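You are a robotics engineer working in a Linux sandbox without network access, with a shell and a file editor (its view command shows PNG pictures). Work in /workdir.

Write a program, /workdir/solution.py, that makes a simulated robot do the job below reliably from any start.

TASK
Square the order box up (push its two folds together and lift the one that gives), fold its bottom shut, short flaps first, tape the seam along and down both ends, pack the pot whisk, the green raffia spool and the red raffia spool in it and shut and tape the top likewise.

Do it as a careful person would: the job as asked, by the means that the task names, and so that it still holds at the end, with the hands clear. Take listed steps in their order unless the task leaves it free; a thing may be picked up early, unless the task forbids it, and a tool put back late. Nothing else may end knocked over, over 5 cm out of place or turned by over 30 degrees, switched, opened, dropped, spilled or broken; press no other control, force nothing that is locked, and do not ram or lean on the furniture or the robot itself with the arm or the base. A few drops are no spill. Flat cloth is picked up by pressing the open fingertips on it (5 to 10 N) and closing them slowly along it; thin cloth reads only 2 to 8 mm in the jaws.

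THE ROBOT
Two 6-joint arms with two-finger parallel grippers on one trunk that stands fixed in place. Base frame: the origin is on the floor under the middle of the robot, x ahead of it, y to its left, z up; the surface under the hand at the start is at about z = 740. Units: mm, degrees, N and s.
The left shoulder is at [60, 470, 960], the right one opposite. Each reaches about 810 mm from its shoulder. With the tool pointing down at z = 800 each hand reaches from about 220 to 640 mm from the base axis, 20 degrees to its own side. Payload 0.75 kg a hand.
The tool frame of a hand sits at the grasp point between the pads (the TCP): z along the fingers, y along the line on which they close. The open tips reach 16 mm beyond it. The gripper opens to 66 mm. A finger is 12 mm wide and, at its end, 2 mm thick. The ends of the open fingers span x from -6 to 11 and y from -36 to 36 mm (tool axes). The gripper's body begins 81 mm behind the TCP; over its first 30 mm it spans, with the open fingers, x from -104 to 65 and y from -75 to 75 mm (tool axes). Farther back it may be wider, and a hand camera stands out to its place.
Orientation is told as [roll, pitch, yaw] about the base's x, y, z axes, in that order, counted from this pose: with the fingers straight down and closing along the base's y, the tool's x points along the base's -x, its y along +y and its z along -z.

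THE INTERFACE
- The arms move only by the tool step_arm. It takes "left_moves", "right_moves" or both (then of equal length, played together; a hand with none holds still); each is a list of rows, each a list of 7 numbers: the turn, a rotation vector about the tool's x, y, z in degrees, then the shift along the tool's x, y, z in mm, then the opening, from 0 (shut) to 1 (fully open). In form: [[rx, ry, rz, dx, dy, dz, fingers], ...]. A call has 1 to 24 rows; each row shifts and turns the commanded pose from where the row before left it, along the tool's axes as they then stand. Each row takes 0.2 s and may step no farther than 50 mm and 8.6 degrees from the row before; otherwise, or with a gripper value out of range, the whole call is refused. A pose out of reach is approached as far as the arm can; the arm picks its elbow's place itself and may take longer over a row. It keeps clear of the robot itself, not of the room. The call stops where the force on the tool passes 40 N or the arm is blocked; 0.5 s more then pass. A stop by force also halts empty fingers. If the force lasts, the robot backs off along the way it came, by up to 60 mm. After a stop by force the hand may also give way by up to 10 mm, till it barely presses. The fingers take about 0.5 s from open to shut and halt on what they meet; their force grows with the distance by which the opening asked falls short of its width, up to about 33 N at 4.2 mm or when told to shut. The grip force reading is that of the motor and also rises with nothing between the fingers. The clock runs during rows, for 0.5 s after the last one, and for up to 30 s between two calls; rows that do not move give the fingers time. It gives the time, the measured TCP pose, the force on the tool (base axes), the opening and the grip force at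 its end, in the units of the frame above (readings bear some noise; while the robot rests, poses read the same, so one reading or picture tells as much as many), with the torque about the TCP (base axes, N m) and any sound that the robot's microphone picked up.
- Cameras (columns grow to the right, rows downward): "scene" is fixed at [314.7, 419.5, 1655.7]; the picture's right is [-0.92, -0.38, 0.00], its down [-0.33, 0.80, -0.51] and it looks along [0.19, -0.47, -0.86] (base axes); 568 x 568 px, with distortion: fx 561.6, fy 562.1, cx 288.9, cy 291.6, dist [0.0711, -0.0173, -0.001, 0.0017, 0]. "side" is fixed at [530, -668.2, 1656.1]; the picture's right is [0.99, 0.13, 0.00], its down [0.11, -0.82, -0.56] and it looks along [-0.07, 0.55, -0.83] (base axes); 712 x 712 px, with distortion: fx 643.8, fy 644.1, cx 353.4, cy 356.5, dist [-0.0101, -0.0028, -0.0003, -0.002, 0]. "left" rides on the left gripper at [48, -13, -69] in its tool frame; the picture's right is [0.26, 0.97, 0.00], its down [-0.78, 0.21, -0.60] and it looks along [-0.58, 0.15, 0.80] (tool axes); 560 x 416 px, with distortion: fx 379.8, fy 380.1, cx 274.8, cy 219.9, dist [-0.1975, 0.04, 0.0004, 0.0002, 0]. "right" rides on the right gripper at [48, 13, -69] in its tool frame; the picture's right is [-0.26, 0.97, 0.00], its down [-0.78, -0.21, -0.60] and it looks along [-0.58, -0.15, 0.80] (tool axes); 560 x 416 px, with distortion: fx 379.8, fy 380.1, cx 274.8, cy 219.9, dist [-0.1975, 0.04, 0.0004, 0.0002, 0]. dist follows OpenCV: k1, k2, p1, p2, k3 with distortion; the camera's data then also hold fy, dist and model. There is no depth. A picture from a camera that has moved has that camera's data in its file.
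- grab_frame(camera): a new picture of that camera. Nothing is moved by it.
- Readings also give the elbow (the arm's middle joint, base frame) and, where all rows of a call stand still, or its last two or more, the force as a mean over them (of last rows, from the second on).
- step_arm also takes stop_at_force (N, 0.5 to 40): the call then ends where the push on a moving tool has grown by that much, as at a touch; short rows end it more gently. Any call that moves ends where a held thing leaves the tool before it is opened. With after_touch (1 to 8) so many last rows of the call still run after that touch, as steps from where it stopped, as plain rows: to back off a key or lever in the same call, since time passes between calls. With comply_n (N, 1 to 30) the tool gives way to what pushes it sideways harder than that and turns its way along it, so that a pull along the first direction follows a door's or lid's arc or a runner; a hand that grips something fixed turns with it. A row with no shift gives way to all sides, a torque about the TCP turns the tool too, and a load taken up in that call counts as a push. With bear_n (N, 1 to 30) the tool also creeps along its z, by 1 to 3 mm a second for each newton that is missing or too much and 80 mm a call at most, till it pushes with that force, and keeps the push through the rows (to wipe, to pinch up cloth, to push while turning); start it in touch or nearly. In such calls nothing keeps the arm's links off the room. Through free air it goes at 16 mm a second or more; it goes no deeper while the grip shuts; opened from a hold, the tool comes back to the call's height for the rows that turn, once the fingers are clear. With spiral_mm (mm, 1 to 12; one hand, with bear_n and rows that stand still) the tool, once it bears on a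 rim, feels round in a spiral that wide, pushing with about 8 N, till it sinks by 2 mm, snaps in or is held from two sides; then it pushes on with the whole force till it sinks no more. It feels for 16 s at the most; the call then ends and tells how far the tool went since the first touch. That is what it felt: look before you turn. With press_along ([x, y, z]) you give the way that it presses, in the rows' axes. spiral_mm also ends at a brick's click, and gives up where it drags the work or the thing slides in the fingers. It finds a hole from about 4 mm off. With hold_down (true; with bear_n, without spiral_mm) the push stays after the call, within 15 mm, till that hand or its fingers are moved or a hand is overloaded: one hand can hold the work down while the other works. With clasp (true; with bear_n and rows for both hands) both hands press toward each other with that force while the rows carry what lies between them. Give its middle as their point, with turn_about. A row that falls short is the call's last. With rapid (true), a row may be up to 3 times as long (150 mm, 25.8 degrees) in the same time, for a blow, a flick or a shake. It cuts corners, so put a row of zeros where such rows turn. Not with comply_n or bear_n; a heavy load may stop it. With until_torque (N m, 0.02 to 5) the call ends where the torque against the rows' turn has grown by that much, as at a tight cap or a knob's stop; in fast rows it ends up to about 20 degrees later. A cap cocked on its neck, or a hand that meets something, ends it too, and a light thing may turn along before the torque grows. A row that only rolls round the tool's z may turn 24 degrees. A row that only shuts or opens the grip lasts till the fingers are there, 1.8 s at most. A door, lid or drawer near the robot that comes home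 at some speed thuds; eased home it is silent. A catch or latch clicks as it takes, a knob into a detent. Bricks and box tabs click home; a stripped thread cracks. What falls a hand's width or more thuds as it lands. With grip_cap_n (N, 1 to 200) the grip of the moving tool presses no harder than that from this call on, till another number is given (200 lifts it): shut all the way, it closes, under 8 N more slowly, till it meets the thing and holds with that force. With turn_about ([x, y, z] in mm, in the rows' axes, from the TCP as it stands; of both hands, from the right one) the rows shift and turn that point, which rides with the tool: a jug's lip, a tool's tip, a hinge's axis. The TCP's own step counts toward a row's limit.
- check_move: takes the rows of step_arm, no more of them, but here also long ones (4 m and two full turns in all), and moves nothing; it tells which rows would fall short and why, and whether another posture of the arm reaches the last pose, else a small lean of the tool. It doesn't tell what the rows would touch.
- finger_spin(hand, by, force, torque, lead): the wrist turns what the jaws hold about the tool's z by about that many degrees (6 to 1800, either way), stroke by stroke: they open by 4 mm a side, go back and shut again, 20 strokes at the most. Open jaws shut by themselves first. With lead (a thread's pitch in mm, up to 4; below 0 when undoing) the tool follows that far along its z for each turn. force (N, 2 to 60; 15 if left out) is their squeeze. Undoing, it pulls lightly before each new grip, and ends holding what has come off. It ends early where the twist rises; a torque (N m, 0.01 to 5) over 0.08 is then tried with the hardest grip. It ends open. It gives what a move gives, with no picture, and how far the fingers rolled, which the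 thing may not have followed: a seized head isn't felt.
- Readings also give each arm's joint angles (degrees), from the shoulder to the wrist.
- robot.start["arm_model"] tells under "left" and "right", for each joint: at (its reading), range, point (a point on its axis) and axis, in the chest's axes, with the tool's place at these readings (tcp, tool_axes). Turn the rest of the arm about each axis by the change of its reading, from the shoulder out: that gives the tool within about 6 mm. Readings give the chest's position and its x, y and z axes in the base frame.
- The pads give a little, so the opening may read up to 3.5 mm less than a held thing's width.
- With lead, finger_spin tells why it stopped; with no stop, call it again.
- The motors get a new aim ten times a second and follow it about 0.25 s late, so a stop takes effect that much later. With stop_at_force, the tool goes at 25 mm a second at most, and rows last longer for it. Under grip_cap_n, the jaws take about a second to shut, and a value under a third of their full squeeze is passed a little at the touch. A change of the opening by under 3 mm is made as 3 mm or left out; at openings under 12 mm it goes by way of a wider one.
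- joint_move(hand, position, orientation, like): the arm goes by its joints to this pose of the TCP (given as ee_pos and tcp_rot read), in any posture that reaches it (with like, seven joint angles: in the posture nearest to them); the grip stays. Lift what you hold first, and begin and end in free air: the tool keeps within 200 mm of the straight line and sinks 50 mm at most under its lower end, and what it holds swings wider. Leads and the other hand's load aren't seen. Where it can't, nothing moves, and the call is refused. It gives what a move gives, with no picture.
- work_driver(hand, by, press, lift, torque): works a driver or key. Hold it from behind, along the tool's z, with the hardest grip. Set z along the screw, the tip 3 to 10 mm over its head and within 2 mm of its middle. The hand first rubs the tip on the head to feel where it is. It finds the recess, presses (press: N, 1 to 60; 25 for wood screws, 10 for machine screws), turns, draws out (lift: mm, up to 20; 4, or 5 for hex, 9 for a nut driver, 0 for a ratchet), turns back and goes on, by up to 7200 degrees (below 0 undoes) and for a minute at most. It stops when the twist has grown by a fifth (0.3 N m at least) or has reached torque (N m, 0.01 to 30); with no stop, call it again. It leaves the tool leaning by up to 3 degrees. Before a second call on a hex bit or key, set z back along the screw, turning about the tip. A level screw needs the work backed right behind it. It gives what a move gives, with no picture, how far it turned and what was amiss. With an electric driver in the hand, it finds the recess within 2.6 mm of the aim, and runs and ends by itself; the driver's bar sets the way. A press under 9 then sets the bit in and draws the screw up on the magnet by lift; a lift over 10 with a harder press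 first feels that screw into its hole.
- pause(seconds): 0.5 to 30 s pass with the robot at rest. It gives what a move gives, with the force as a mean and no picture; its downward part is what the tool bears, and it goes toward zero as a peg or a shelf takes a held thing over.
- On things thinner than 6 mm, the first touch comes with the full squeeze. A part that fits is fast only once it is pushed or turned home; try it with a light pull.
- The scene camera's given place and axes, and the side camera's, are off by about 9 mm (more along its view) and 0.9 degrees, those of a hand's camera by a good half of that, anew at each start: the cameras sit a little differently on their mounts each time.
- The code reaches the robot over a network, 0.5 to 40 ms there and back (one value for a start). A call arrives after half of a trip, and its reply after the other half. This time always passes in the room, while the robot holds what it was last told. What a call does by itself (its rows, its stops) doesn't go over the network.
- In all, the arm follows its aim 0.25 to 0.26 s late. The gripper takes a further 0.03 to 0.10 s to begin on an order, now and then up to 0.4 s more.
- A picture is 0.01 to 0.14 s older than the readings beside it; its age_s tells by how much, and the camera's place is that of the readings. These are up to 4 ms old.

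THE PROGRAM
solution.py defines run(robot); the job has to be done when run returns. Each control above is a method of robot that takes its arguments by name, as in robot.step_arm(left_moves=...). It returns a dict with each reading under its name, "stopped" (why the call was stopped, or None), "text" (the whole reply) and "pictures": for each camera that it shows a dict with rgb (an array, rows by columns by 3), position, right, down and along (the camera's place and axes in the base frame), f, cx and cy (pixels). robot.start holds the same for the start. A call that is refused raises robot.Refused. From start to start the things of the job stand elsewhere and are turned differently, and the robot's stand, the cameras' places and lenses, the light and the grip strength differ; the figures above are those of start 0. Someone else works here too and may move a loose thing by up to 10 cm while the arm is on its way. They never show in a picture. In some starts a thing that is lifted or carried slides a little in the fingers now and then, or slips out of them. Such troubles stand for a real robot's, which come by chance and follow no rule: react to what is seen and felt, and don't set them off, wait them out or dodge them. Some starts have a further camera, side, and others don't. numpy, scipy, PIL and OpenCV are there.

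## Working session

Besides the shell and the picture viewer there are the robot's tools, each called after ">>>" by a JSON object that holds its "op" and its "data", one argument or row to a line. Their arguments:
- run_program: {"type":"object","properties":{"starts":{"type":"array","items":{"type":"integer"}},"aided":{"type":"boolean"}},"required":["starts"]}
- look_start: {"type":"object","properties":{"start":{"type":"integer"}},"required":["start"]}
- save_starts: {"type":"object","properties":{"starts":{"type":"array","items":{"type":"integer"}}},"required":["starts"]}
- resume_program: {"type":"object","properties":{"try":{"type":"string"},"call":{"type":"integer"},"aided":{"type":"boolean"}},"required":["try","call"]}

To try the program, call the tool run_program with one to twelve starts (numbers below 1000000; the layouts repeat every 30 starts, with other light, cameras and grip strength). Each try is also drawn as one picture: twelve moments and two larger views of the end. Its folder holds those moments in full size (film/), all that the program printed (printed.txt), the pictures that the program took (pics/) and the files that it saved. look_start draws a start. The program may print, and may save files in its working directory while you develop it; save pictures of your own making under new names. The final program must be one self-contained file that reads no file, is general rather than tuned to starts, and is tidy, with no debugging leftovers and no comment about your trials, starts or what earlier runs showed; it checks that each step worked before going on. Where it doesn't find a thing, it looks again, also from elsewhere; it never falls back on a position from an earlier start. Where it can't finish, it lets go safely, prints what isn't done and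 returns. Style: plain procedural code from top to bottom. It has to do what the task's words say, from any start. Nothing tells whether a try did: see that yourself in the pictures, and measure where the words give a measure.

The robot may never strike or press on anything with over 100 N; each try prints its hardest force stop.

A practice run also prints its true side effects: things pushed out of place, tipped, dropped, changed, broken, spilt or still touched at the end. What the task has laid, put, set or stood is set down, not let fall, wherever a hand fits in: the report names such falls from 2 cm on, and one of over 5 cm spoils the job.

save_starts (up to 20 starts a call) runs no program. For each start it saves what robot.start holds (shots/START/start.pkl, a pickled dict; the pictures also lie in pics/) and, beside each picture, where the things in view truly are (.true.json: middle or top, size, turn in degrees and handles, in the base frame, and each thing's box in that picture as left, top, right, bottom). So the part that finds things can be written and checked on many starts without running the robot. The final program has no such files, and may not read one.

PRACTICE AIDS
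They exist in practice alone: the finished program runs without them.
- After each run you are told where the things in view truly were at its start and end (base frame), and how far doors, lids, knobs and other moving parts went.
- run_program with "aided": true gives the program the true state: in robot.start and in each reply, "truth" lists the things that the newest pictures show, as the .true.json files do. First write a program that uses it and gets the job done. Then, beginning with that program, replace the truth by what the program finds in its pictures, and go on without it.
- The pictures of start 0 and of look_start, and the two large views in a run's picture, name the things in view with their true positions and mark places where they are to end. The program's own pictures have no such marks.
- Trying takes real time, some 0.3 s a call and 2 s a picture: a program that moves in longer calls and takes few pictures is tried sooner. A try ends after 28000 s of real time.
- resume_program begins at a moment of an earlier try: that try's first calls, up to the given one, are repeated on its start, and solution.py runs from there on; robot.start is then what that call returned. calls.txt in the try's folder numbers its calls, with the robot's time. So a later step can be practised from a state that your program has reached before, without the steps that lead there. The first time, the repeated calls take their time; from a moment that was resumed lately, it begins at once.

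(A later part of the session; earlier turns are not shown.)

```bash
cd /workdir; cat steps.py | head -420
```

```text
# ---------------------------------------------------------------- taking and setting down loose things

def footprint(name, place):
    """Points along the middle of a good, which is about 25 mm wide on each side of them."""
    length = 100 if name == "pot whisk" else 0
    return place[:2] + np.outer(np.linspace(-length, length, 9), heading(place[-1])[:2])


def room(name, points):
    """How far these points are from the middles of the other goods on the table."""
    others = [footprint(other, state["places"][other]) for other in GOODS if other != name and other in state["places"]]
    return min([np.linalg.norm(points[:, None] - other, axis=2).min() for other in others], default=1e3)


def grasp(name, place, high=0):
    """A waypoint for the open hand on a thing at this place, or that far above."""
    point, back = vec(*place[:2], TABLE + high), bearing(SHOULDER["left"][:2] - place[:2])
    if name == "tape gun":
        return raised_handle(place, 0, high)
    if len(place) == 3:
        return aim(point + Z * 17, leaning(Y, 9, heading(back + wrap(place[2] - back, 180))))

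    def crowding(twist):
        return abs(twist) / 10 - min(room(name, place + np.outer((-45, 45), heading(back + twist + 90)[:2])), 50)
    return aim(point + Z * 34, leaning(heading(back + min(range(-90, 91, 15), key=crowding)), 10))


def peer_at(name):
    """Takes a close look at a thing and notes its place; seeks it first if need be. Tells whether it is found."""
    hand, places = handler(name), state["places"]
    if name not in places and seek(name):
        return False
    known = places.pop(name)
    way = grasp(name, known, 125)
    way.update(point=way["point"] + way["R"][:, 0] * (50 if len(known) == 2 else 110 if name in GOODS else 150), grip=1)
    hover(**{hand: way})
    move(**{hand: way})
    views = [look(hand)]
    guesses = [guess for guess in (known, recognise(views, name)[1]) if guess is not None]
    score, place = best(views, THINGS[name][0], guesses, (12, 12, 6))
    if score > 0.35:
        places[name] = place
    return name in places


def reach_for(name):
    """Puts the open fingers round a thing. Looks again on the way, as it may have been moved."""
    hand, places = handler(name), state["places"]
    for _ in range(4):
        if peer_at(name):
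            move(**{hand: grasp(name, places[name], 55)})
            if best([look(hand)], THINGS[name][0], [places[name]], (4, 4, 2))[0] > 0.35:
                settle(hand)
                move(**{hand: grasp(name, places[name])}, step=14)
                return
    raise Trouble(f"the {name} is not to be found")


def holding(hand):
    return arm[hand]["grip"] == 0 and gap(hand) > 12


def pick(name, grip_cap_n=200):
    """Grips a thing. Returns the place where it lies."""
    hand = handler(name)
    reach_for(name)
    place = state["places"].pop(name)
    fingers(grip_cap_n, **{hand: 0})
    if not holding(hand):
        raise Trouble(f"the fingers have missed the {name}")
    arm[hand]["picked"] = aimed(hand)
    return place


def let_go():
    """Sets down what the hands hold, and lifts them clear."""
    for hand in HANDS:
        if 1 < gap(hand) <= 12:
            fingers(**{hand: 66})
    move(**{hand: above(aimed(hand), 1200 if hand == "right" and holding(hand) else ALOFT) for hand in HANDS})
    if holding("right"):
        return_gun()
    if holding("left"):
        hover(left=arm["left"]["picked"])
        move(left=arm["left"]["picked"], step=12)
        fingers(left=66)
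    rise(*HANDS)


def tried(action, *arguments):
    """Does an action, or lets go if that goes wrong. Tells which."""
    try:
        action(*arguments)
        return True
    except Trouble as trouble:
        print(f"{action.__name__}: {trouble}")
        let_go()
        return False


def carry(name, goal):
    """Moves a good to another place on the table, no higher than it has to."""
    start, held = pick(name), aimed("left")
    swing = wrap(goal[2] - start[2], 180) if name == "pot whisk" else 0
    path = [footprint(name, np.r_[start[:2] + (goal[:2] - start[:2]) * part, start[-1] + swing * part])
            for part in np.linspace(0, 1, 12)]
    lift = Z * (16 if room(name, np.vstack(path)) > 62 else 72)
    end = aim(vec(*goal[:2], held["point"][2] + 2), spin(Z * swing) @ held["R"])
    move(left=[aimed("left", lift), {**end, "point": end["point"] + lift}], step=20)
    settle("left")
    move(left=end, step=10)
    fingers(left=66)
    move(left=aimed("left", Z * 70), step=15)


def clear_goods(limit):
    """Sets the goods aside beyond this y: the whisk in one row, and the spools in its way in the next."""
    places = state["places"]
    for _ in range(10):
        missing = seek(*GOODS)
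        if missing:
            raise Trouble(f"the {missing[0]} is not to be found")
        inside = {name: limit + 12 - footprint(name, places[name])[:, 1].min() for name in GOODS}
        spools = [name for name in GOODS[1:] if inside[name] > (-85 if inside["pot whisk"] > 0 else min(limit - 178, -13))]
        if spools:
            name = min(spools, key=inside.get)
            spots = [vec(x, limit + y) for x in range(335, 590, 10) for y in (118, 138)]
            spot = min(spots, key=lambda spot: np.linalg.norm(spot - places[name][:2]) / 20 - min(room(name, spot[None]), 90))
            tried(carry, name, spot)
        elif inside["pot whisk"] > 0:
            tried(carry, "pot whisk", vec(455, limit + 38, 0))
        else:
            return
    raise Trouble("the goods can't be set aside")


# ---------------------------------------------------------------- squaring the box up

FLAT = 7  # a box with a smaller corner angle counts as flat


def slide(box, goal):
    """Slides the flat box under the fingertips; under the right hand's alone while the left can't reach it."""
    near = np.linalg.norm(box[:2] - heading(box[2])[:2] * 185 - SHOULDER["left"][:2]) < 625
    spots = {"left": -185, "right": 110} if near else {"right": 0}

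    def press(place, high, force):
        points = {hand: vec(*place[:2], TABLE + 10 + high) + heading(place[2]) * along for hand, along in spots.items()}
        return {hand: aim(point, leaning(heading(bearing(SHOULDER[hand] - point)), 4), -Z * force, grip=0)
                for hand, point in points.items()}
    goal = goal if near else np.r_[goal[:2], box[2]]
    hover(**press(box, 0, 0))
    move(**press(box, 25, 0))
    move(**press(box, 0, 7), step=8)
    move(**press(goal, 0, 7), step=12)
    move(**press(goal, 60, 0))


def make_room(box):
    """Brings the flat box where both hands reach its folds, with the goods and the tape gun out of their way."""
    if seek("tape gun"):
        raise Trouble("the tape gun is not to be found")
    gun = np.vstack([points for _, points in lying_gun(*state["places"]["tape gun"])])
    goal = vec(425, max(box[1], -180), -93, 0)
    while True:
        along, across, _ = ((gun - vec(*goal[:2], 0)) @ spin(Z * goal[2])).T
        if along[abs(across) < 70].min(initial=1e3) > 290 and along[abs(across) < 160].min(initial=1e3) > 250:
            break
        goal[1] += 5
    clear_goods(max(goal[1] + 290, 135))
    for attempt in range(4):
        box = find_box(box)
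        if np.all(np.abs(box - goal)[:3] < (13, 15, 3.5)) or attempt == 3:
            return box
        tried(slide, box[:3], goal[:3])
        box = goal


def push_folds(box, height, force):
    """Pushes the folds together on their hinge lines and, if the right one gives, lifts it well past square."""
    u, v, flat = heading(box[2]), heading(box[2] + 90), box[3] < FLAT
    left, right = (vec(*box[:2], TABLE) + side * u * (153 + 75 * cos(box[3])) - v * 10 for side in (-1, 1))
    brace, lifter, edge = leaning(-u, 17, -u), leaning(u, 15, -v), TIP - Y * 33
    right[2] += 0 if flat else 150 * sin(box[3])
    hover(left=aim(left, brace, grip=0), right=aim(right, lifter, at=edge, grip=1))
    move(left=aim(left + Z * 15, brace), right=aim(right + Z * 15, lifter, at=edge))
    settle(*HANDS)
    move(left=aim(left - Z * 4, brace, -Z * 2), right=aim(right - Z * 4, lifter, -Z * 5 * flat, at=edge), step=6)
    left[2], level = fingertip("left")[2], fingertip("right", edge)[2] + height
    for _ in range(10 * flat):
        miss = level - fingertip("right", edge)[2]
        if abs(miss) < 0.6:
            break
        right[2] += miss * 0.5
        move(right=aim(right, lifter, at=edge), step=6)
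    radius = (right - SHOULDER["right"]) * (X + Y)
    swing = spin(Z * np.degrees(30 / (np.cross(radius, Z) @ u)))  # the first joint alone turns, so the height stays
    right += swing @ radius - radius
    pushes = (0, 5, 13) if flat else (0, 2, 4)
    move(left=[aim(left, brace, u * push * 0.8 - Z * (2 + push / 3)) for push in pushes],
         right=[aim(right, swing @ lifter, -u * push, at=edge) for push in pushes], step=7)
    left, right = fingertip("left"), fingertip("right", edge)
    span, hinge = np.linalg.norm(right - left), right - (u * 150 + Z * 5 if flat else (u * cos(box[3]) + Z * sin(box[3])) * 150)

    wanting = np.clip(165 - room(None, left[None, :2]), 0, 85)

    def folds(angle, inward, down, share=0, out=0):
        """The left hand leans back from the rising wall, and first shifts as far from the goods as that needs."""
        tilt, shift = max(17, angle - 47), wanting * share
        return (aim(left + u * shift + Z * (tilt - 17) / 11, leaning(-u, tilt, -u), u * inward * 0.85 - Z * (2 if share else 6)),
                aim(hinge + u * (150 * cos(angle) + shift) + Z * (150 * sin(angle) + out), lifter, -u * inward - Z * down, at=edge))
    if flat:
        if span < 405:
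            return
        both([folds(8, 13, -1), folds(8, force, 0), folds(10, force, 0)], step=5)
        call("pause", seconds=1)
        both([folds(20, force - 3, 2), folds(34, 13, 2)], step=7)
        shortened = span - np.linalg.norm(fingertip("right", edge) - fingertip("left"))
        if shortened < 9:
            both([folds(4, 10, 0), folds(2, 0, 0)], step=10)
            move(left=aimed("left", Z * 10 - u * 12), right=aimed("right", u * 12))
        if not 9 <= shortened < 45:
            return
    stages = ((36, 12, 2, 0.02), (46, 11, 2, 0.3), (57, 10, 3, 0.65), (68, 9, 4, 0.9), (80, 7, 7, 1), (93, 5, 10, 1))
    both([folds(*stage) for stage in stages if stage[0] > box[3]], step=8)
    move(left=[aimed("left", Z * 8 - u * 15), aimed("left", Z * 170 - u * 50)])
    move(right=[folds(*stage, 1)[1] for stage in ((103, 2, 10), (115, 1, 8), (130, 0, 7), (137, 0, 7))], step=8)
    call("pause", seconds=6)
    move(right=[folds(angle, 0, 0, 1, out)[1] for angle, out in ((125, 8), (105, 14), (90, 25), (90, 70))], step=12)


def square_up(box):
    """The fold gives only to a push near its hinge line, so each new try is at another height."""
    for height, force in ((8.5, 18), (7.2, 22), (9.8, 22), (8.2, 24), (6, 24), (9, 24), (11, 24)):
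        box = make_room(box) if box[3] < FLAT else box
        tried(push_folds, box, height, force)
        box = find_box(*[(*(box[:2] + heading(box[2])[:2] * (75 * (cos(corner) - cos(box[3])) + shift)), box[2], corner)
                         for corner in (90, 65, 40, 18, 2) for shift in (35, 70, 0)])
        if box[3] > 82:
            return box
    raise Trouble("the folds do not give")


# ---------------------------------------------------------------- standing the box and shutting its upper end

CLOSING, TIPPING, PACKING = vec(385, -150, -48.5), vec(400, -140, -88), vec(378, -65, -88)  # the box's x, y and yaw
SLACK = vec(18, 18, 7, 5.5, 22, 22, 22, 22)


def insist(action, box, *wanted):
    """Does an action on the box till it is seen to have changed as wanted."""
    wanted, alike = vec(*wanted), len(wanted) == len(box)
    changed = np.flatnonzero(wanted != box) if alike else np.arange(0)
    halfway = [np.where(np.arange(8) == flap, box, wanted) for flap in changed if flap > 3]
    for _ in range(4):
        done = tried(action, box) or not alike
        box = find_box(wanted, box, *halfway)
        if done and len(box) == len(wanted) and np.all(abs(box - wanted)[changed] < SLACK[changed]):
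            return box
    raise Trouble(f"{action.__name__} has not worked")


def opening(box):
    """The middle between the upper hinges of the standing box, and the ways along and across it."""
    return vec(*box[:2], TABLE + (125.5 if state["turned"] else 197)), heading(box[2]), heading(box[2] + 90)


def stand_up(box):
    """Takes the lying box by its upper near flap and stands it on its far end."""
    goal = PACKING if state["turned"] else CLOSING

    def hold(crease, u, lean, grip=None):
        return aim(crease + spin(u * lean) @ Z * 32, spin(u * lean) @ leaning(u, 0), Z * 1.5 * (grip is None), grip=grip)
    u, v = heading(box[2]), heading(box[2] + 90)
    middle, u_end, v_end = opening(goal)
    crease = vec(*box[:2], TABLE + 5 + 150 * sin(box[3])) - v * 61 + u * 75 * cos(box[3])
    top, end = vec(375, goal[1] - 25, middle[2] + 75), middle + v_end * 77
    start = hold(crease - Z * 14 - v * 70, u, 65, grip=1)
    hover(left=overview("left"), right=start)
    move(right=start)
    settle("right")
    move(right=[hold(crease - Z * 14, u, 65, grip=1), hold(crease, u, 65, grip=1)], step=12)
    fingers(right=0)
    if gap("right") < 1:
        raise Trouble("the fingers have missed the flap")
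    move(right=[hold(crease + (top - crease) * vec(0.3, 0.3, 0.6), u, 45), hold(top, unit(u + u_end), 22),
                hold(top, u_end, 3), hold(end + Z * 22, u_end, 3)], step=20)
    move(right=hold(end + Z * 2, u_end, 3), step=10)
    fingers(right=66)


def seat(box):
    """Pinches both short flaps of the standing box, trues its corners and sets it where it is to be shut."""
    def pinch(place, corner, high, grip=None):
        middle, u, _ = opening(place)
        across = heading(place[2] + corner)
        out = np.cross(across, Z)
        return [aim(middle + side * u * 139 + (Z * cos(14) + side * out * sin(14)) * 24 + Z * high,
                    leaning(side * out, 14, -across), grip=grip) for side in (-1, 1)]
    start = pinch(box, box[3], 0, 1)
    hover(left=start[0], right=start[1])
    both([pinch(box, box[3], 75)])
    settle(*HANDS)
    both([start], step=15)
    fingers(left=0, right=0)
    both([pinch(box, box[3], 4), pinch(CLOSING, 90 if state["turned"] else 100, 4), pinch(CLOSING, 91, 0)], step=10, turn=4)
    fingers(left=66, right=66)


def fold_shorts(box):
    """Folds both short flaps in at once, so far beyond level that they spring back no higher."""
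    middle, u, v = opening(box)

    def tips(inward, high, lean, push=ZERO[:2]):
        return [aim(middle + side * u * (137 - inward) + v * 10 + Z * (high - 4), spin(-u * 6) @ leaning(side * u, lean, -v),
                    -side * u * push[0] - Z * push[1], grip=0) for side in (-1, 1)]

    def arc(angle, radius, push, lean):
        way = vec(cos(angle), sin(angle))
        return tips(radius * way[1] - 3 * way[0], radius * way[0] + 3 * way[1], lean, push * way)
    start = tips(-40, 56, 20)
    hover(left=start[0], right=start[1])
    both([start], step=20)
    settle(*HANDS)
    both([arc(*stage) for stage in ((0, 56, 2, 18), (25, 56, 5, 16), (50, 56, 4, 16), (75, 54, 4, 16), (100, 50, 4, 14),
                                    (125, 46, 5, 10), (145, 43, 6, 5), (160, 42, 9, 0))], step=10)
    call("pause", seconds=5)
    both([tips(40, -20, 10), tips(40, 30, 15), tips(0, 100, 25)], step=15)


def fold_longs(box):
    """Folds the near long flap in, then the far one. The left hand's open fingers stay on them, one on each.

    The left hand first backs the far flap near its hinge; then the right hand's lower finger backs the near wall.
    The left arm is soft this way, so its push is set by how far it lags or leads."""
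    middle, u, v = opening(box)
    tools = leaning(heading(box[2] + 150), 33), leaning(unit(u * 0.4 - v), 46, -u)
    lever, push = (1, 4.5) if state["worked"] else (1.26, 7.5)  # creases that have been folded before are softer

    def tips(far, near, inward=0):
        return [aim(middle - u * (46 + 4 * side) + side * v * across + Z * high * lever, R, -side * v * inward - Z * down, TIP + Y * 33, 1)
                for side, R, (across, high, down) in zip((1, -1), tools, (far, near))]
    start = tips((157, 26, 0), (160, 26, 0))
    hover(left=start[0], right=start[1])
    both([start], step=20)
    settle(*HANDS)
    state["worked"] = True
    back, hold = (79, 29, 0), (30, 3, 14)
    for far, near, share in ((back, (79, 45, 0), 0.6), (back, (69, 45, 1), 1), (back, (54, 42, 3), 1), (back, (35, 33, 6), 0.8),
                             (back, (30, 17, 10), 0.55), (back, hold, 0.25), ((88, 44, 0), hold, 0), ((74, 44, 1), hold, 1), ((56, 41, 4), hold, 1),
                             ((38, 30, 8), hold, 0.8), ((30, 15, 12), hold, 0.3), ((29, 3, 18), hold, 0)):
        ways = tips(far, near, push * share)
        both([ways], step=8)
        misses = [fingertip(hand, way["at"]) - way["point"] for hand, way in zip(HANDS, ways)]
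        push = np.clip(push + 0.1 * share * (misses[0] @ v + 4), 2, 10.5)
    away = tips(far, (85, 55, 0))[1]
    move(right=[away, above(away)])
    if np.linalg.norm(np.array(misses) * (0.5, 0.5, 1), axis=1).max() > 12:
        raise Trouble("the hands do not rest on level flaps")


def flaps_down(box):
    """True if the left hand, from where it holds the flaps, sees no card where the near one would stand up."""
    views = [look("left")]
    return match(views, standing_box(*box)) > match(views, standing_box(*box[:6], 35, 90)) + 0.13


# ---------------------------------------------------------------- taping

ROLLER, PINCH, GUN_MIDDLE = vec(142, -52, 0), vec(-57, -17, 0), vec(20, -8, 0)  # in the gun's axes
GRASP, SWING = vec(0, 0, -8), 50


def slant(place):
    """How far the hand leans back along the handle of a gun that lies far off."""
    return np.clip((np.linalg.norm(place[:2] - SHOULDER["right"][:2]) - 430) * 0.17, 0, 30)


def raised_handle(place, dip, high=0):
    """A waypoint for the hand on the gun's handle, with the gun tipped that far about its nose."""
    a = heading(place[2])
    nose = vec(*place[:2], TABLE + high) + spin(Z * place[2]) @ vec(153, PINCH[1], 0)
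    point = nose + spin(np.cross(Z, a) * dip) @ (a * (PINCH[0] - 153) + Z * 29)
    skew = wrap(180 + bearing(nose + a * (PINCH[0] - 153) - SHOULDER["right"]) - place[2])
    R = spin(Z * (skew - np.clip(skew, -166, 166))) @ leaning(-a, slant(place), a)
    return aim(point, R, Z * 2.5 * (dip > 0), GRASP)


def gun_at(point, yaw, pitch, push, sway):
    """A waypoint for the right hand with the gun's roller at this point, if the gun has swayed that far in the grip.

    A push makes the gun sway toward the wrist, so it leans a little the other way."""
    swing, length = state["hold"]
    R = spin(Y * (sway - swing)) @ np.diag([1.0, -1, -1])
    roller, weight = (GRASP + R @ (part - PINCH + X * length) for part in (ROLLER, GUN_MIDDLE))
    upright = spin(Z * yaw) @ spin(Y * (pitch - 2 * cos(pitch))) @ spin(X * 90) @ spin(Y * (2.5 + 3 * abs(cos(pitch))))
    return aim(point, upright @ R.T, push, roller, loads=[(Z * 4.5, weight)])


def gun_way(place):
    """Waypoints for the gun from just above its place to the side of the box, the hand turning round on the way."""
    lifted = {**raised_handle(place, SWING - slant(place), 40), "wrench": aim(ZERO, DOWN, Z * 4.5, GRASP)["wrench"]}
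    clear = {**lifted, "point": vec(420, -500, 1020)}
    return [lifted, clear, {**clear, "R": DOWN}]


def at_home(place, slack):
    return state["home"] is not None and np.linalg.norm((place - state["home"])[:2]) < slack and abs(wrap(place[2] - state["home"][2])) < 19


def take_gun():
    """Takes the tape gun by its handle. In a light grip it swings nose down, along the fingers."""
    place = pick("tape gun", grip_cap_n=17)
    state.update(hold=vec(0, 5), home=state["home"] if state["borrowed"] or at_home(place, 32) else place, borrowed=True)
    move(right=[raised_handle(place, (SWING + 5 - slant(place)) * part) for part in (0.2, 0.45, 0.7, 1)], step=15)
    fingers(right=0, grip_cap_n=200)
    state["hold"][0] = SWING
    move(right=gun_way(place))
```

```bash
cd /workdir; sed -n 421,700p steps.py
```

```text
def return_gun():
    """Sets the gun's nose down where it lay, and lowers its handle in a light grip."""
    place = state["home"]
    dip = state["hold"][0] - slant(place)
    move(right=gun_way(place)[::-1])
    move(right=raised_handle(place, dip - 4), step=10)
    fingers(right=0, grip_cap_n=17)
    move(right=[raised_handle(place, dip * part) for part in (0.7, 0.4, 0.15, 0)], step=12)
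    fingers(right=66, grip_cap_n=200)
    move(right=raised_handle(place, 0, 80), step=15)


def put_gun_back():
    """Returns the tape gun and sees that it lies as it did, wherever it has got to."""
    for _ in range(4):
        if holding("right"):
            tried(return_gun)
            state["places"]["tape gun"] = state["home"]
        if state["borrowed"] and peer_at("tape gun") and at_home(state["places"]["tape gun"], 26):
            state["borrowed"] = False
        if not state["borrowed"]:
            return
        tried(take_gun)
    raise Trouble("the tape gun is not back in its place")


def sampled(view, picture, origin, down, right):
    """A picture's values at the points origin + down[row] + right[column]."""
    eye, R = standpoint(view)
    seen = (origin + down[:, None] + right - eye) @ R @ view["lens"].T
    return cv2.remap(np.float32(picture), np.float32(seen[..., :2] / seen[..., 2:]), None, cv2.INTER_LINEAR)


def on_seam(view, box):
    """The box, shifted and turned to suit its seam, which shows as a thin dark line unless tape hides it."""
    middle, u, v = opening(box)
    along = np.arange(-10, 120, 4)
    top = sampled(view, view["light"], middle + Z * 3, np.outer(along, u), np.outer(np.arange(-36, 37), v))
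    groove = np.clip(np.minimum(top[:, :-10], top[:, 10:]) - top[:, 5:-5], 0, 0.15)
    lines = [(start, slope) for start in range(-19, 20) for slope in np.linspace(-0.1, 0.1, 21)]
    votes = [groove[range(len(along)), np.int32(31.5 + start + slope * along)].mean() for start, slope in lines]
    start, slope = lines[np.argmax(votes)] if max(votes) > 0.06 else (0, 0)
    return np.r_[box[:2] + v[:2] * start, box[2] + np.degrees(slope), box[3:]]


def roller_offset(before, box, along):
    """How far the roller is beside the seam and above the flaps, as the left hand sees it from along the seam."""
    after = look("left")
    middle, u, v = opening(box)
    across, high = np.arange(-140, 70), np.arange(-30, 130)
    change = np.clip(np.abs(after["shades"] - before["shades"]).sum(axis=2), 0.2, 0.5)
    corner = np.zeros((36, 50), np.float32)  # the roller's near end; a finger may hide the other
    corner[12:, 18:] = 1
    scores = cv2.matchTemplate(sampled(after, change, middle + u * (along - 11), np.outer(high, Z), np.outer(across, v)),
                               corner, cv2.TM_CCOEFF_NORMED)
    _, score, _, (column, row) = cv2.minMaxLoc(scores)
    if score < 0.5:
        raise Trouble("the gun's roller is not to be seen")
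    return across[column + 18] + 28, high[row + 12] + 11


def tape(box, sway):
    """Runs one strip of tape up the right wall, along the seam and down the left wall, and tears it off.

    The left hand watches the roller along the first half. Farther on, the gun is taken to sway by `sway` degrees."""
    empty = look("left")
    box = on_seam(empty, box)
    middle, u, v = opening(box)
    offset, top = 0, 12

    def roll(along, high, pitch, inward=0, down=0, aside=0):
        point = middle + u * along + v * (aside + offset) + Z * (high + 2.5)
        return gun_at(point, box[2], pitch, -u * inward - Z * down, sway * np.clip((20 - along) / 170, 0, 1))

    def touch(way, normal):
        """Presses the roller on; returns how much sooner than meant it has met the card."""
        move(right=way, step=6)
        miss = fingertip("right", way["at"]) - way["point"]
        if np.linalg.norm(miss) > 35:
            raise Trouble("the roller does not run as it should")
        return np.clip(miss @ normal, -12, 12)
    move(right=roll(260, 40, 100, aside=-80))
    for _ in range(3):
        move(right=roll(200, 30, 100, aside=-25))
        settle("right")
        aside, high = vec(25, 0) + roller_offset(empty, box, 200)
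        state["hold"] += vec(aside / 9.5, np.clip(30 - high, -8, 8))
        offset -= aside * 0.63
        if abs(aside) < 7:
            break
    move(right=[roll(195, 0, 125), roll(185, -30, 150), roll(172, -52, 152)], step=15)
    settle("right")
    wall = 153 + touch(roll(153, -52, 152, 6), u)
    move(right=[roll(wall, -48, 152, 6.5, -2), roll(wall, 14, 152, 6.5, -2, 4), roll(wall + 6, 30, 150)], step=6)
    move(right=[roll(150, 38, 125), roll(112, 32, 97)], step=12)
    for along in (108, 70, 20):
        top += touch(roll(along, top, 95, 0, 11), Z) * 0.8
        aside = np.clip(roller_offset(empty, box, along)[0] + 2, -12, 12)
        state["hold"][0] += aside / 8
        offset -= aside * 0.4
    side, spot = leaning(unit(v - u * 0.6), 45), middle - u * 30 + v * 58 + Z * 3
    move(left=[aimed("left", Z * 30), aim(spot + Z * 35, side, grip=0), aim(spot, side), aim(spot, side, -Z * 16)], step=12)
    for along in (-40, -95, -140):
        top += touch(roll(along, top, 95, 0, 11), Z) * 0.7
    move(right=[roll(-152, top + 14, 85), roll(-172, 22, 55), roll(-172, -13, 19)], step=12)
    settle("right")
    wall = -153 - max(touch(roll(-153, -13, 19, -6, 0, -3), -u), -5)
    move(right=[roll(wall, high, 19, -6.5, down, aside) for high, down, aside in
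                ((-18, 2, -3), (-55, 2, -3), (-52, -2, 6), (12, -2, 6))], step=6)
    move(right=[roll(-175, 35, 30), roll(-205, 80, 85)], step=10)
    rise("left")
    move(right=[roll(-150, 80, 90, aside=-90), roll(150, 50, 95, aside=-130)])


def tape_shades(view, box, side):
    """How much yellower than the card the strip is, from the middle of the top to low on one end wall."""
    middle, u, v = opening(box)
    path = [u * side * along + Z * 2 for along in range(0, 128, 9)] + [u * side * 141 - Z * depth for depth in range(14, 52, 9)]
    yellow = np.ma.array(view["shades"][..., 1], mask=view["colours"] == DARK).filled(np.nan)
    strip, card = (sampled(view, yellow, middle, np.array(path), np.outer(across, v))
                   for across in (np.r_[-14:15:4], np.r_[-60:-35:6, 36:61:6]))
    return (np.ma.median(np.ma.masked_invalid(strip), axis=1) - np.ma.median(np.ma.masked_invalid(card), axis=1)).filled(np.nan)


def taped(box):
    """Looks at the box from both ends. True if the strip has no gap."""
    middle, u, v = opening(box)
    ways = {hand: gaze(hand, middle + side * u * 250 - v * 30 + Z * 110, middle + side * u * 125 + Z * 15)
            for hand, side in zip(HANDS, (-1, 1))}
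    hover(**ways)
    move(**ways)
    shades = np.array([tape_shades(look(hand), box, side) for hand, side in zip(HANDS, (-1, 1))])
    return not np.any(shades < np.r_[[0.2] * 15, [0.06] * 5])


def shut_and_tape(box):
    box = insist(seat, box, *CLOSING, 90, *box[4:])
    box = insist(fold_shorts, box, *box[:4], 90, 90, *box[6:])
    for sway in (2, 5, -1, 2, 7, -3):
        if tried(fold_longs, box):
            box = find_box((*box[:6], 90, 90), free=["right"])
            laid = flaps_down(box) and tried(take_gun) and tried(tape, box, sway)
            put_gun_back()
            box = find_box(box)
            if laid and taped(box):
                return box
        box = find_box(*[(*box[:6], flap, flap) for flap in (-35, 10, 50, 90)])
        if np.any(abs(box[:3] - CLOSING) > (70, 70, 20)):
            break
    raise Trouble("the seam can't be taped")


# ---------------------------------------------------------------- turning the box over and packing it

def clasp(place, across, high, roll, push, out=0, leans=(85, 85), grip=0):
    """Waypoints for both hands' fingertips on the end walls. They hold only when nearly square to the walls."""
    u, v = heading(place[2]), heading(place[2] + 90)
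    return [aim(vec(*place[:2], TABLE + high) + v * across + side * u * (141 + out),
                leaning(side * u, lean) @ spin(Z * side * roll), -side * u * push, grip=grip) for side, lean in zip((-1, 1), leans)]


def shove(box):
    """Takes the standing box between the open fingertips and turns it on the table."""
    def between(place, push, out=0, lean=83):
        return clasp(place, 0, 135, 0, push, out + 2, (32, lean), 1)
    start = between(box, 0, 25, 45)
    hover(left=start[0], right=start[1])
    both([start, between(box, 0, 18)], step=20)
    both([between(box, 0), between(box, 9)], step=7)
    both([between(TIPPING, *stage) for stage in ((9,), (0,), (0, 25), (0, 30, 45))], step=12, turn=4)


def tip_over(box):
    """Clasps the end walls and lays the box down with its open end toward the robot.

    The fingertips are level with its centre of weight, so it hangs as it is to lie even if it turns between them."""
    goal = TIPPING + X * 50
    start = clasp(box, -50, 170, 0, 0, 30, (45, 45))
    hover(left=start[0], right=start[1])
    both([start, clasp(box, -50, 126, 0, 0, 18)], step=20)
    settle(*HANDS)
    both([clasp(box, -50, 126, 0, 0, 2), clasp(box, -50, 126, 0, 12)], step=6)
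    both([clasp(box, -40, 175, 15, 12), clasp(box, -10, 205, 45, 12), clasp(goal, -10, 200, 90, 12),
          clasp(goal, -10, 155, 90, 12)], step=12, turn=6)
    both([clasp(goal, -10, 126, 90, 12), clasp(goal, -10, 126, 90, 0), clasp(goal, -10, 130, 90, 0, 25)], step=6)
    both([clasp(goal, -10, 220, 45, 0, 50, (50, 50))])


def spread(box):
    """Pinches both long flaps and bends them outward, so far that they stay out of the hand's way."""
    middle, u, v = opening(box)

    def pinch(angle, radius=32, grip=None):
        return [aim(middle + side * (u * 75 + v * 76.5) + turn @ Z * radius, turn @ leaning(side * u, lean), grip=grip)
                for side, turn, lean in ((-1, spin(u * angle), 20), (1, spin(-u * angle), 30 + angle * 0.4))]
    start = pinch(0, 100, 1)
    hover(left=start[0], right=start[1])
    both([start])
    settle(*HANDS)
    both([pinch(0)], step=15)
    fingers(left=0, right=0)
    if min(map(gap, HANDS)) < 1:
        raise Trouble("the fingers have missed a flap")
    both([pinch(angle) for angle in (25, 50, 74)], step=10, turn=5)
    call("pause", seconds=2)
    both([pinch(40)], step=10, turn=5)
    fingers(left=66, right=66)
    both([pinch(40, 85)], step=15)


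def way_in(name, box, low):
    """Waypoints down into the box. The whisk goes in with its left end first, beside the middle; the spools stand next to it."""
    middle, u, v = opening(box)
    floor = vec(*middle[:2], 0)
    if name == "pot whisk":
        return [aim(floor + u * along - v * across + Z * high, spin(-u * 5) @ leaning(-u, lean)) for along, across, high, lean in
                ((15, 0, 1015, 20), (15, 0, 955, 20), (-10, 0, 935, 18), (-10, 5, 880, 12), (0, 12, 840, 9), (0, 12, low, 8))]
    along = -50 if name == GOODS[1] else 22
    return [aim(floor + u * along + v * across + Z * high, leaning(-v, 10)) for across, high in
            ((25, 1015), (30, 890), (39, 835), (36, low))]


def put_in(name, box):
    """Takes a good from the table and sets it down in the box."""
    pick(name)
    ways = way_in(name, box, max(aimed("left")["point"][2] + 12, TABLE + 37))
    move(left=[above(aimed("left"), 1015), ways[0]], step=20)
    settle("left")
    move(left=ways[1:], step=10)
    if not holding("left"):
        raise Trouble(f"the {name} has slipped out of the fingers")
    fingers(left=min(gap("left") + 10, 66))
    move(left=[aimed("left", Z * 60), above(aimed("left"), 1000)], step=15)


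def inside(name, box):
    """Looks into the box for the good's colour, where no other good should have it."""
    middle, u, v = opening(box)
    way = gaze("left", middle + Z * 270 - v * 20, middle - Z * 100)
    hover(left=way)
    view = look("left")
    along = np.arange(-135, 136) if name == "pot whisk" else np.arange(-95, 70)
    floor = sampled(view, view["colours"] == THINGS[name][1], middle - Z * 85, np.outer(along, u), np.outer(np.arange(-70, 71), v))
    return floor.sum() > 150


def pack(name, box):
    for _ in range(4):
        box = find_box(box)
        move(right=overview("right"))
        if tried(put_in, name, box) or (seek(name) and inside(name, box)):
            return box
    raise Trouble(f"the {name} can't be packed")


def turn_over(box):
    """Stands the box on its taped bottom, with its long flaps spread."""
    state["taped"] = True
    box = insist(shove, box, *TIPPING, *box[3:])
    box = insist(tip_over, box, *TIPPING + X * 50, 90)
    state["turned"] = True
    box = insist(stand_up, box, *PACKING, 90, 0, 0, 0, 0)
    box[6:] = -35  # the fingers tell better than a picture whether the flaps are spread
    return insist(spread, box, *box)
```

```bash
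cd /workdir; cat see.py
```

```text
# ---------------------------------------------------------------- seeing

DARK, PLAIN, CARD, RED, GREEN = range(5)
CORNERS = np.array([[i, j, k] for i in (0, 1) for j in (0, 1) for k in (0, 1)])
MARGIN = 70
FINGER = ((14.7, (0.1, 9.7), (32.3, 33.7)), (-39.2, (-17.4, 21.6), (36.7, 54.3)))  # at two z: from and to in x and y


def look(camera):
    """A new picture without its distortion, with its pixels sorted by colour and the outlines of coloured things."""
    picture = call("grab_frame", camera=camera)["pictures"][camera]
    view = {"camera": camera, "place": picture["position"],
            "axes": np.column_stack([picture["right"], picture["down"], picture["along"]])}
    if camera in HANDS:
        p, R, q = reading(camera)
        sag = 0.38 * (np.cross(Z, R[:, 2]) @ jacobian(camera, q)[3:]) * [0, 0, 0, 1, 1, 0]
        view.update(place=R.T @ (view["place"] - p), axes=R.T @ view["axes"], q=q + sag)
    lens = np.array([[picture["f"], 0, picture["cx"]], [0, picture.get("fy", picture["f"]), picture["cy"]], [0, 0, 1]])
    view["lens"] = lens + MARGIN * np.outer(X + Y, Z)
    size = [length + 2 * MARGIN for length in picture["rgb"].shape[1::-1]]
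    maps = cv2.initUndistortRectifyMap(lens, vec(*picture.get("dist", [0] * 5)), None, view["lens"], size, cv2.CV_32FC1)
    rgb = cv2.remap(cv2.GaussianBlur(np.float32(picture["rgb"]), (0, 0), 0.9), *maps, cv2.INTER_LINEAR)
    red, green, blue = np.log(rgb + 4).transpose(2, 0, 1)
    warmth, yellow = red - green + 0.08 * green, green - blue + 0.1 * green  # the same in light and shade
    if camera not in state["table"]:
        x, y, _ = on_level(view, np.indices(size[::-1])[::-1].T, TABLE).T
        zone = (abs(x - 450) < 150) & (abs(y + 100) < 450)
        zone &= (green > np.percentile(green[zone], 96) - 0.2) & (rgb.max(axis=2) < 252)
        state["table"][camera] = [np.median(shade[zone]) for shade in (warmth, yellow, green)]
    warmth, yellow, light = (shade - table for shade, table in zip((warmth, yellow, green), state["table"][camera]))
    lit = rgb.max(axis=2) > 0.13 * np.exp(state["table"][camera][2])
    colours = np.select([~lit, warmth > yellow + 0.3, (warmth < -0.15) & (yellow > 0.2), warmth > 0.07, light > -1.1],
                        [DARK, RED, GREEN, CARD, PLAIN], DARK)
    arms = np.zeros(colours.shape, np.uint8)
    for _, polygon in silhouettes(view, [part for hand in HANDS if hand != camera for part in arm_parts(hand)]):
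        cv2.fillConvexPoly(arms, np.int32(polygon), 1)
    colours[(arms > 0) & (colours == PLAIN)] = DARK
    coloured = ndimage.binary_dilation(cv2.medianBlur(np.uint8(colours > PLAIN), 5))
    clear = ~ndimage.binary_dilation(ndimage.binary_opening(colours == DARK, np.ones((4, 4))), iterations=4)
    return {**view, "colours": np.uint8(colours), "light": light, "shades": np.dstack([warmth, yellow, light]),
            "outline": border(coloured, clear)}


def border(mask, clear):
    """The points on the mask's edge: column, row, the way out, and whether clear of dark things that may hide more."""
    down, right = np.gradient(cv2.GaussianBlur(np.float32(~mask), (0, 0), 2))
    more, edges = np.dstack([right, down, clear]), [np.diff(mask, axis=axis) for axis in (0, 1)]
    return np.vstack([np.hstack([np.argwhere(edge)[:, ::-1] + np.eye(2)[1 - axis] / 2, np.delete(more, 0, axis)[edge]])
                      for axis, edge in enumerate(edges)])


def own_fingers(views):
    """A view in the tool's frame of the open fingers: they are what stays dark in a hand's pictures."""
    view = {key: value for key, value in views[0].items() if key != "q"}
    column, row = np.int32(view["lens"][:2, 2])
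    bright = ndimage.label(np.sort([each["light"] for each in views], axis=0)[-2] > -0.75)[0]
    middle = np.zeros(bright.shape, bool)
    middle[row - 140:row + 140, column - 230:column + 230] = True
    finger = np.array([[x, y, z] for z, xs, ys in FINGER for x in xs for y in ys])
    outline = border(~ndimage.binary_fill_holes(bright == bright[row, column]), middle)
    return {**view, "outline": outline[outline[:, 4] > 0], "parts": [(DARK, finger), (DARK, finger * [1, -1, 1])]}


def standpoint(view):
    """The camera's place and axes when it took the picture."""
    error = errors[view["camera"]]
    p, R = forward(view["camera"], view["q"] + error[6:]) if "q" in view else (ZERO, np.eye(3))
    return p + R @ (view["place"] + error[:3]), R @ view["axes"] @ spin(error[3:6])


def on_level(view, pixels, height):
    """Where the rays through these pixels meet a level plane."""
    eye, R = standpoint(view)
    rays = np.insert(np.asarray(pixels, float), 2, 1, axis=-1) @ (R @ np.linalg.inv(view["lens"])).T
    return eye + rays * (height - eye[2]) / np.minimum(rays[..., 2:], -1e-3)


def silhouettes(view, parts):
    """The colour and the polygon in the picture of each convex part, the farthest first."""
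    eye, R = standpoint(view)
    out = []
    for colour, points in sorted(view.get("parts", parts), key=lambda part: -np.linalg.norm(part[1].mean(axis=0) - eye)):
        seen = (points - eye) @ R @ view["lens"].T
        pixels = seen[:, :2] / np.maximum(seen[:, 2:], 15)
        out.append((colour, pixels[cv2.convexHull(np.float32(pixels), returnPoints=False)[:, 0]]))
    return out


def outside(view, parts, outline):
    """How far each point of an outline lies outside the parts' silhouette (below 0 within), and the way out there."""
    distance, out = np.full(len(outline), 1e3), np.zeros((len(outline), 2))
    for _, polygon in silhouettes(view, parts):
        sides = np.roll(polygon, -1, axis=0) - polygon
        normals = sides[:, ::-1] * [1, -1] / (np.hypot(*sides.T)[:, None] + 1e-9)
        beyond = outline[:, :2] @ normals.T - (polygon * normals).sum(axis=1)
        nearer = beyond.max(axis=1) < distance
        distance[nearer], out[nearer] = beyond[nearer].max(axis=1), normals[beyond[nearer].argmax(axis=1)]
    return distance, out


def along_silhouette(view, parts, limit):
    """Some of the outline's points that are near the silhouette and face its way."""
    distance, out = outside(view, parts, view["outline"])
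    facing = view["outline"][:, 2:4]
    points = view["outline"][(abs(distance) < limit) & ((facing * out).sum(axis=1) > 0.6 * np.hypot(*facing.T))]
    return points[::len(points) // 300 + 1]


def match(views, parts):
    """Up to 1: how well the parts' colours are seen where they would be, and none just beside them."""
    score = area = 0
    for view in views:
        seen = view["colours"][::2, ::2]
        drawn = np.zeros(seen.shape, np.uint8)
        for colour, polygon in silhouettes(view, parts):
            cv2.fillConvexPoly(drawn, np.int32(polygon * 8), colour, shift=4)
        score -= np.count_nonzero((cv2.dilate(drawn, np.ones((9, 9))) > 0) & (cv2.dilate(drawn, None) == 0) & (seen > PLAIN))
        seen, drawn = seen[drawn > 0], drawn[drawn > 0]
        weight = np.where(drawn == CARD, 1, 2)
        score += weight @ ((seen == drawn) * 1.0 - (seen == PLAIN) - 0.3 * ((seen > PLAIN) & (seen != drawn)))
        area += weight @ np.where(seen == DARK, 0.25, 1)
    return score / (area + 20)


def fit(views, shape, guess, spread, reach=(30, 10, 4)):
    """The numbers, within about `spread` of the guess, with which shape(*numbers) has the outlines seen."""
    change = np.zeros(len(guess))
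    for limit in reach:
        parts = shape(*(guess + change * spread))
        near = [along_silhouette(view, parts, limit * 1.5) for view in views]

        def misses(change):
            parts = shape(*(guess + change * spread))
            miss = np.concatenate([outside(view, parts, points)[0] for view, points in zip(views, near)]) / (limit / 3)
            miss = np.where(np.vstack(near)[:, 4], miss, np.maximum(miss, 0))
            return np.r_[np.sign(miss) * np.sqrt(np.log1p(miss ** 2)) * 0.3, change]
        change = least_squares(misses, change, max_nfev=12, xtol=1e-4, ftol=1e-3).x
    return guess + change * spread


def best(views, shape, guesses, spread):
    """The match and the numbers of the best fit from the likeliest guesses."""
    likeliest = sorted(guesses, key=lambda guess: -match(views, shape(*guess)))[:2]
    fits = [fit(views, shape, vec(*guess), vec(*spread[:len(guess)])) for guess in likeliest]
    return max([(match(views, shape(*numbers)), numbers) for numbers in fits], key=lambda pair: pair[0])


def climb(views, shape, guess, strides):
    """The match and the place that strides in x, y and yaw lead to from a guess, as long as the match grows."""
    top = match(views, shape(*guess)), vec(*guess)
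    for stride in strides:
        for _ in range(5):
            turn = top[1][2] if len(guess) == 3 else 0
            moves = (spin(Z * turn) * [1, 1, 0.5]).T[:len(guess), :len(guess)] * stride
            tries = [(match(views, shape(*place)), place) for place in top[1] + np.vstack([moves, -moves])]
            if max(score for score, _ in tries) <= top[0]:
                break
            top = max(tries, key=lambda pair: pair[0])
    return top


def block(corner, *edges):
    return corner + CORNERS @ np.array(edges)


def cylinder(start, end, radius, end_radius=None):
    ring = np.array([heading(angle) for angle in range(0, 360, 18)]) @ axes(end - start, vec(0.3, 0.1, 0.9)).T
    return np.vstack([start + ring * radius, end + ring * (end_radius or radius)])


def arm_parts(hand):
    q, (p, R) = joints(hand), pose(hand)
    elbow = SHOULDER[hand] + spin(Z * MIRROR[hand] * q[0]) @ spin(Y * q[1]) @ vec(60, 0, 300)
    wrist = p - R[:, 2] * WRIST
    links = [cylinder(end + unit(end - start) * 35, start, 52) for start, end in ((SHOULDER[hand], elbow), (elbow, wrist), (p, wrist))]
    head = [block(vec(-25, -77, -105), X * 50, Y * 154, Z * 40), block(vec(-115, -33, -155), X * 115, Y * 66, Z * 55)]
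    return [(DARK, points) for points in links + [p + points @ R.T for points in head]]


def box_parts(middle, u, w, corner, near=(0, 0, 0, 0), far=(0, 0, 0, 0)):
    """The box with its long walls along u. The left, right, front and back flaps on the side w are `near`."""
    n = np.cross(w, u)
    across = u * cos(corner) + n * sin(corner)
    walls, flaps = [], []
    for index, side in enumerate((-1, 1, -1, 1)):
        centre, along, out, width, height, flap, length = (
            (middle + side * u * 137.5, across, side * np.cross(across, w), 75, 57, 69, 74) if index < 2 else
            (middle + side * across * 75, u, side * n, 138, 61, 134, 75.5))
        walls.append(block(centre - along * width - w * height, along * 2 * width, w * 2 * height, out * 3.5))
        for end, angle in ((w, near[index]), (-w, far[index])):
            flaps.append(block(centre + end * height - along * flap, along * 2 * flap,
                               (end * cos(angle) - out * sin(angle)) * length, (out * cos(angle) + end * sin(angle)) * 3.5))
    return [(CARD, points) for points in (np.vstack(walls), *flaps)]


def lying_box(x, y, yaw, corner=1.6):
    u = heading(yaw)
    return box_parts(vec(x, y, TABLE + 3.5 + 75 * sin(corner)), u, np.cross(u, Z), corner, far=[90 * state["taped"]] * 4)


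def standing_box(x, y, yaw, corner, *flaps):
    """The box on its open top flaps, or on its shut bottom once it is turned over."""
    middle, lower = (vec(x, y, TABLE + 64.5), [90] * 4) if state["turned"] else (vec(x, y, TABLE + 136), [0] * 4)
    return box_parts(middle, heading(yaw), Z, corner, flaps, lower)


def any_box(*numbers):
    return standing_box(*numbers) if len(numbers) > 4 else lying_box(*numbers)


def spool(colour, x, y, yaw=None):
    """A raffia spool that stands, or lies with its axis that way."""
    axis = Z if yaw is None else heading(yaw)
    middle = vec(x, y, TABLE + (28 if yaw is None else 26))
    return [(shade, cylinder(middle + axis * start, middle + axis * end, radius))
            for shade, start, end, radius in ((CARD, -28, -25, 26), (colour, -25, 25, 23.5), (CARD, 25, 28, 26))]


def whisk(x, y, yaw):
    """The pot whisk, with its bound end that way."""
    middle, axis = vec(x, y, TABLE + 24), heading(yaw)
    return [(colour, cylinder(middle + axis * start, middle + axis * end, *radii)) for colour, start, end, *radii in
            ((CARD, -123, 62, 23, 19), (RED, 62, 76, 23), (GREEN, 76, 105, 22), (CARD, 105, 123, 18))]


def gun_parts(origin, R):
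    """The tape gun. Its x points to the nose and its z along the roll's axis."""
    parts = ((CARD, cylinder(vec(35, 5, -24), vec(35, 5, 24), 54)), (RED, cylinder(vec(35, 5, 24), vec(35, 5, 26), 36)),
             (RED, block(vec(-153, -28, -15), X * 125, Y * 21.6, Z * 30)),
             (CARD, block(vec(146, -56, -24), vec(-69, 95, 0), vec(-1, -1, 0), Z * 48)))
    return [(colour, origin + points @ R.T) for colour, points in parts]


def lying_gun(x, y, yaw):
    return gun_parts(vec(x, y, TABLE + 29), spin(Z * yaw))


# Each loose thing's shape, a colour that gives it away, and where that colour lies on it.
THINGS = {"pot whisk": (whisk, GREEN, vec(90, 0, 32)),
          "green raffia spool": (lambda *place: spool(GREEN, *place), GREEN, Z * 32),
          "red raffia spool": (lambda *place: spool(RED, *place), RED, Z * 32),
          "tape gun": (lying_gun, RED, vec(35, 5, 56))}
GOODS = list(THINGS)[:3]


def handler(name):
    return "left" if name in GOODS else "right"


def recognise(views, name):
    """The match and the place of a thing on the table."""
    shape, colour, mark = THINGS[name]
    patches = []
    for view in views:
        _, _, sizes, middles = cv2.connectedComponentsWithStats(np.uint8(view["colours"] == colour))
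        patches += list(on_level(view, middles[1:][sizes[1:, 4] > 25], TABLE + mark[2]))
    found = [(0, None)]
    for patch in patches:
        if 150 < patch[0] < 750 and -250 < patch[1] * -MIRROR[handler(name)] < 850:
            guesses = [(*(patch - spin(Z * yaw) @ mark)[:2], yaw) for yaw in range(0, 360, 8 if mark[0] else 45)]
            guesses += [] if mark[0] else [patch[:2] + (dx, dy) for dx in (-15, 0, 15) for dy in (-15, 0, 15)]
            found.append(climb(views, shape, max(guesses, key=lambda guess: match(views, shape(*guess))), (10, 5, 2)))
    return max(found, key=lambda pair: pair[0])


def calibrate(views, box):
    """Finds the flat box and, from how it looks from many sides, the errors of the cameras and the joints."""
    def shape(x, y, yaw, *rest):
        errors["left"], errors["right"], errors["scene"] = np.split(vec(*rest), (12, 24))
        return lying_box(x, y, yaw)
    own = [4, 3, 6, 0.35, 0.35, 0.35, 1, 0.7, 0.7, 2.5, 1.7, 2.5]
    spread = vec(50, 50, 10, *own, *own, 9, 9, 9, 1, 1, 1)
    fingers_seen = [own_fingers([view for view in views if view["camera"] == hand]) for hand in HANDS]
    numbers = fit(views + fingers_seen, shape, np.r_[box, np.zeros(30)], spread, (45, 15, 6, 3))
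    shape(*numbers)
    return numbers[:3]


def gaze(hand, eye, target, roll=0):
    """A waypoint that puts the hand's camera at `eye` and has it look at `target`."""
    along = unit(target - eye)
    R = spin(along * roll) @ axes(along, -Z) @ axes(vec(-0.58, -0.15 * MIRROR[hand], 0.8), X).T
    return aim(eye, R, at=vec(48, 13 * MIRROR[hand], -69), grip=1)


def viewpoint(hand, target, back, aside, height, roll):
    """A view of the target from that far back toward the hand's shoulder and that far to the side."""
    out = (target - SHOULDER[hand])[:2]
    radius = np.clip(np.linalg.norm(out) - back, 260, 500)
    eye = SHOULDER[hand] + heading(bearing(out) + np.degrees(aside * MIRROR[hand] / radius)) * radius
    return gaze(hand, vec(*eye[:2], height), target, roll * MIRROR[hand])


def overview(hand, attempt=0):
    """A view of the hand's side of the table; each attempt has another."""
    back, aside = ((220, 0), (280, 170), (200, -170))[attempt % 3]
    y = (170 if hand == "left" else -480) + (0, 180, -180)[attempt // 3]
    return viewpoint(hand, vec(450, y, TABLE), back, aside, 1150, 0)


def survey():
    """Finds the flat box, and on it the errors of the cameras and the joints."""
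    for attempt in range(3):
        hover(**{hand: overview(hand, attempt) for hand in HANDS})
        views, close = [look(camera) for camera in ("scene", *HANDS)], []
        guesses = [(x, y, yaw) for x in range(300, 660, 40) for y in range(-460, 80, 40) for yaw in range(-126, -50, 12)]
        _, box = best(views, lying_box, guesses, (50, 50, 10))
        for hand in HANDS:
            for view in ((300, 0, 1100, 0), (150, -200, 1130, -50), (80, 0, 1140, 80), (150, 200, 1130, 50)):
                move(**{hand: viewpoint(hand, vec(*box[:2], TABLE), *view)})
                close.append(look(hand))
                views += [look("scene")] if view[1] else []
            move(**{hand: overview(hand)})
        known = {hand: errors[hand][6:].copy() for hand in HANDS}
        box = calibrate(views + close, box)
        for hand in HANDS:
            arm[hand]["q"] = arm[hand]["q"] + errors[hand][6:] - known[hand]
        if min(match([view], lying_box(*box)) for view in close) > 0.75:
            return np.r_[box, 0]
    raise Trouble("the flat box is not to be seen")


def seek(*names, attempts=9):
    """Looks over the table for these things, all of one hand's side, and notes their places. Returns the missing."""
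    hand, missing, views = handler(names[0]), list(names), []
    for attempt in range(attempts):
        hover(**{hand: overview(hand, attempt)})
        views = views[-1:] + [look(hand)]
        for name in missing[:]:
            score, place = recognise(views, name)
            if score > (0.45 if attempt else 0.6):
                state["places"][name] = place
                missing.remove(name)
        if not missing:
            break
    return missing


def find_box(*guesses, free=HANDS):
    """Looks at the box, which should be about as in one of the guesses, and most likely as in the first.

    A guess holds the box's x, y and yaw, the angle of its corner and, if it stands, those of its upper flaps."""
    target, shut = any_box(*guesses[0])[0][1].mean(axis=0), vec(*guesses[0][4:]) > 80
    spread = (30, 30, 10, 2 if state["taped"] or shut.any() else 12, *[2 if shut.all() else 20] * 4)
    for back, aside, enough in ((330, 0, 0.78), (270, 170, 0.72), (270, -170, 0.66)):
        hover(**{hand: viewpoint(hand, target, back, aside, 1150, 0) for hand in free})
        views = [look(camera) for camera in ("scene", *free)]
        for span in ([0], range(-3, 4)):
            shifts = [vec(x * 35, y * 35, yaw * 10) for x in span for y in span for yaw in span]
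            score, box = best(views, any_box, [(*(guess[:3] + shift), *guess[3:]) for guess in guesses for shift in shifts], spread)
            if score > enough:
                return box
    raise Trouble("the box does not look as it should")
```

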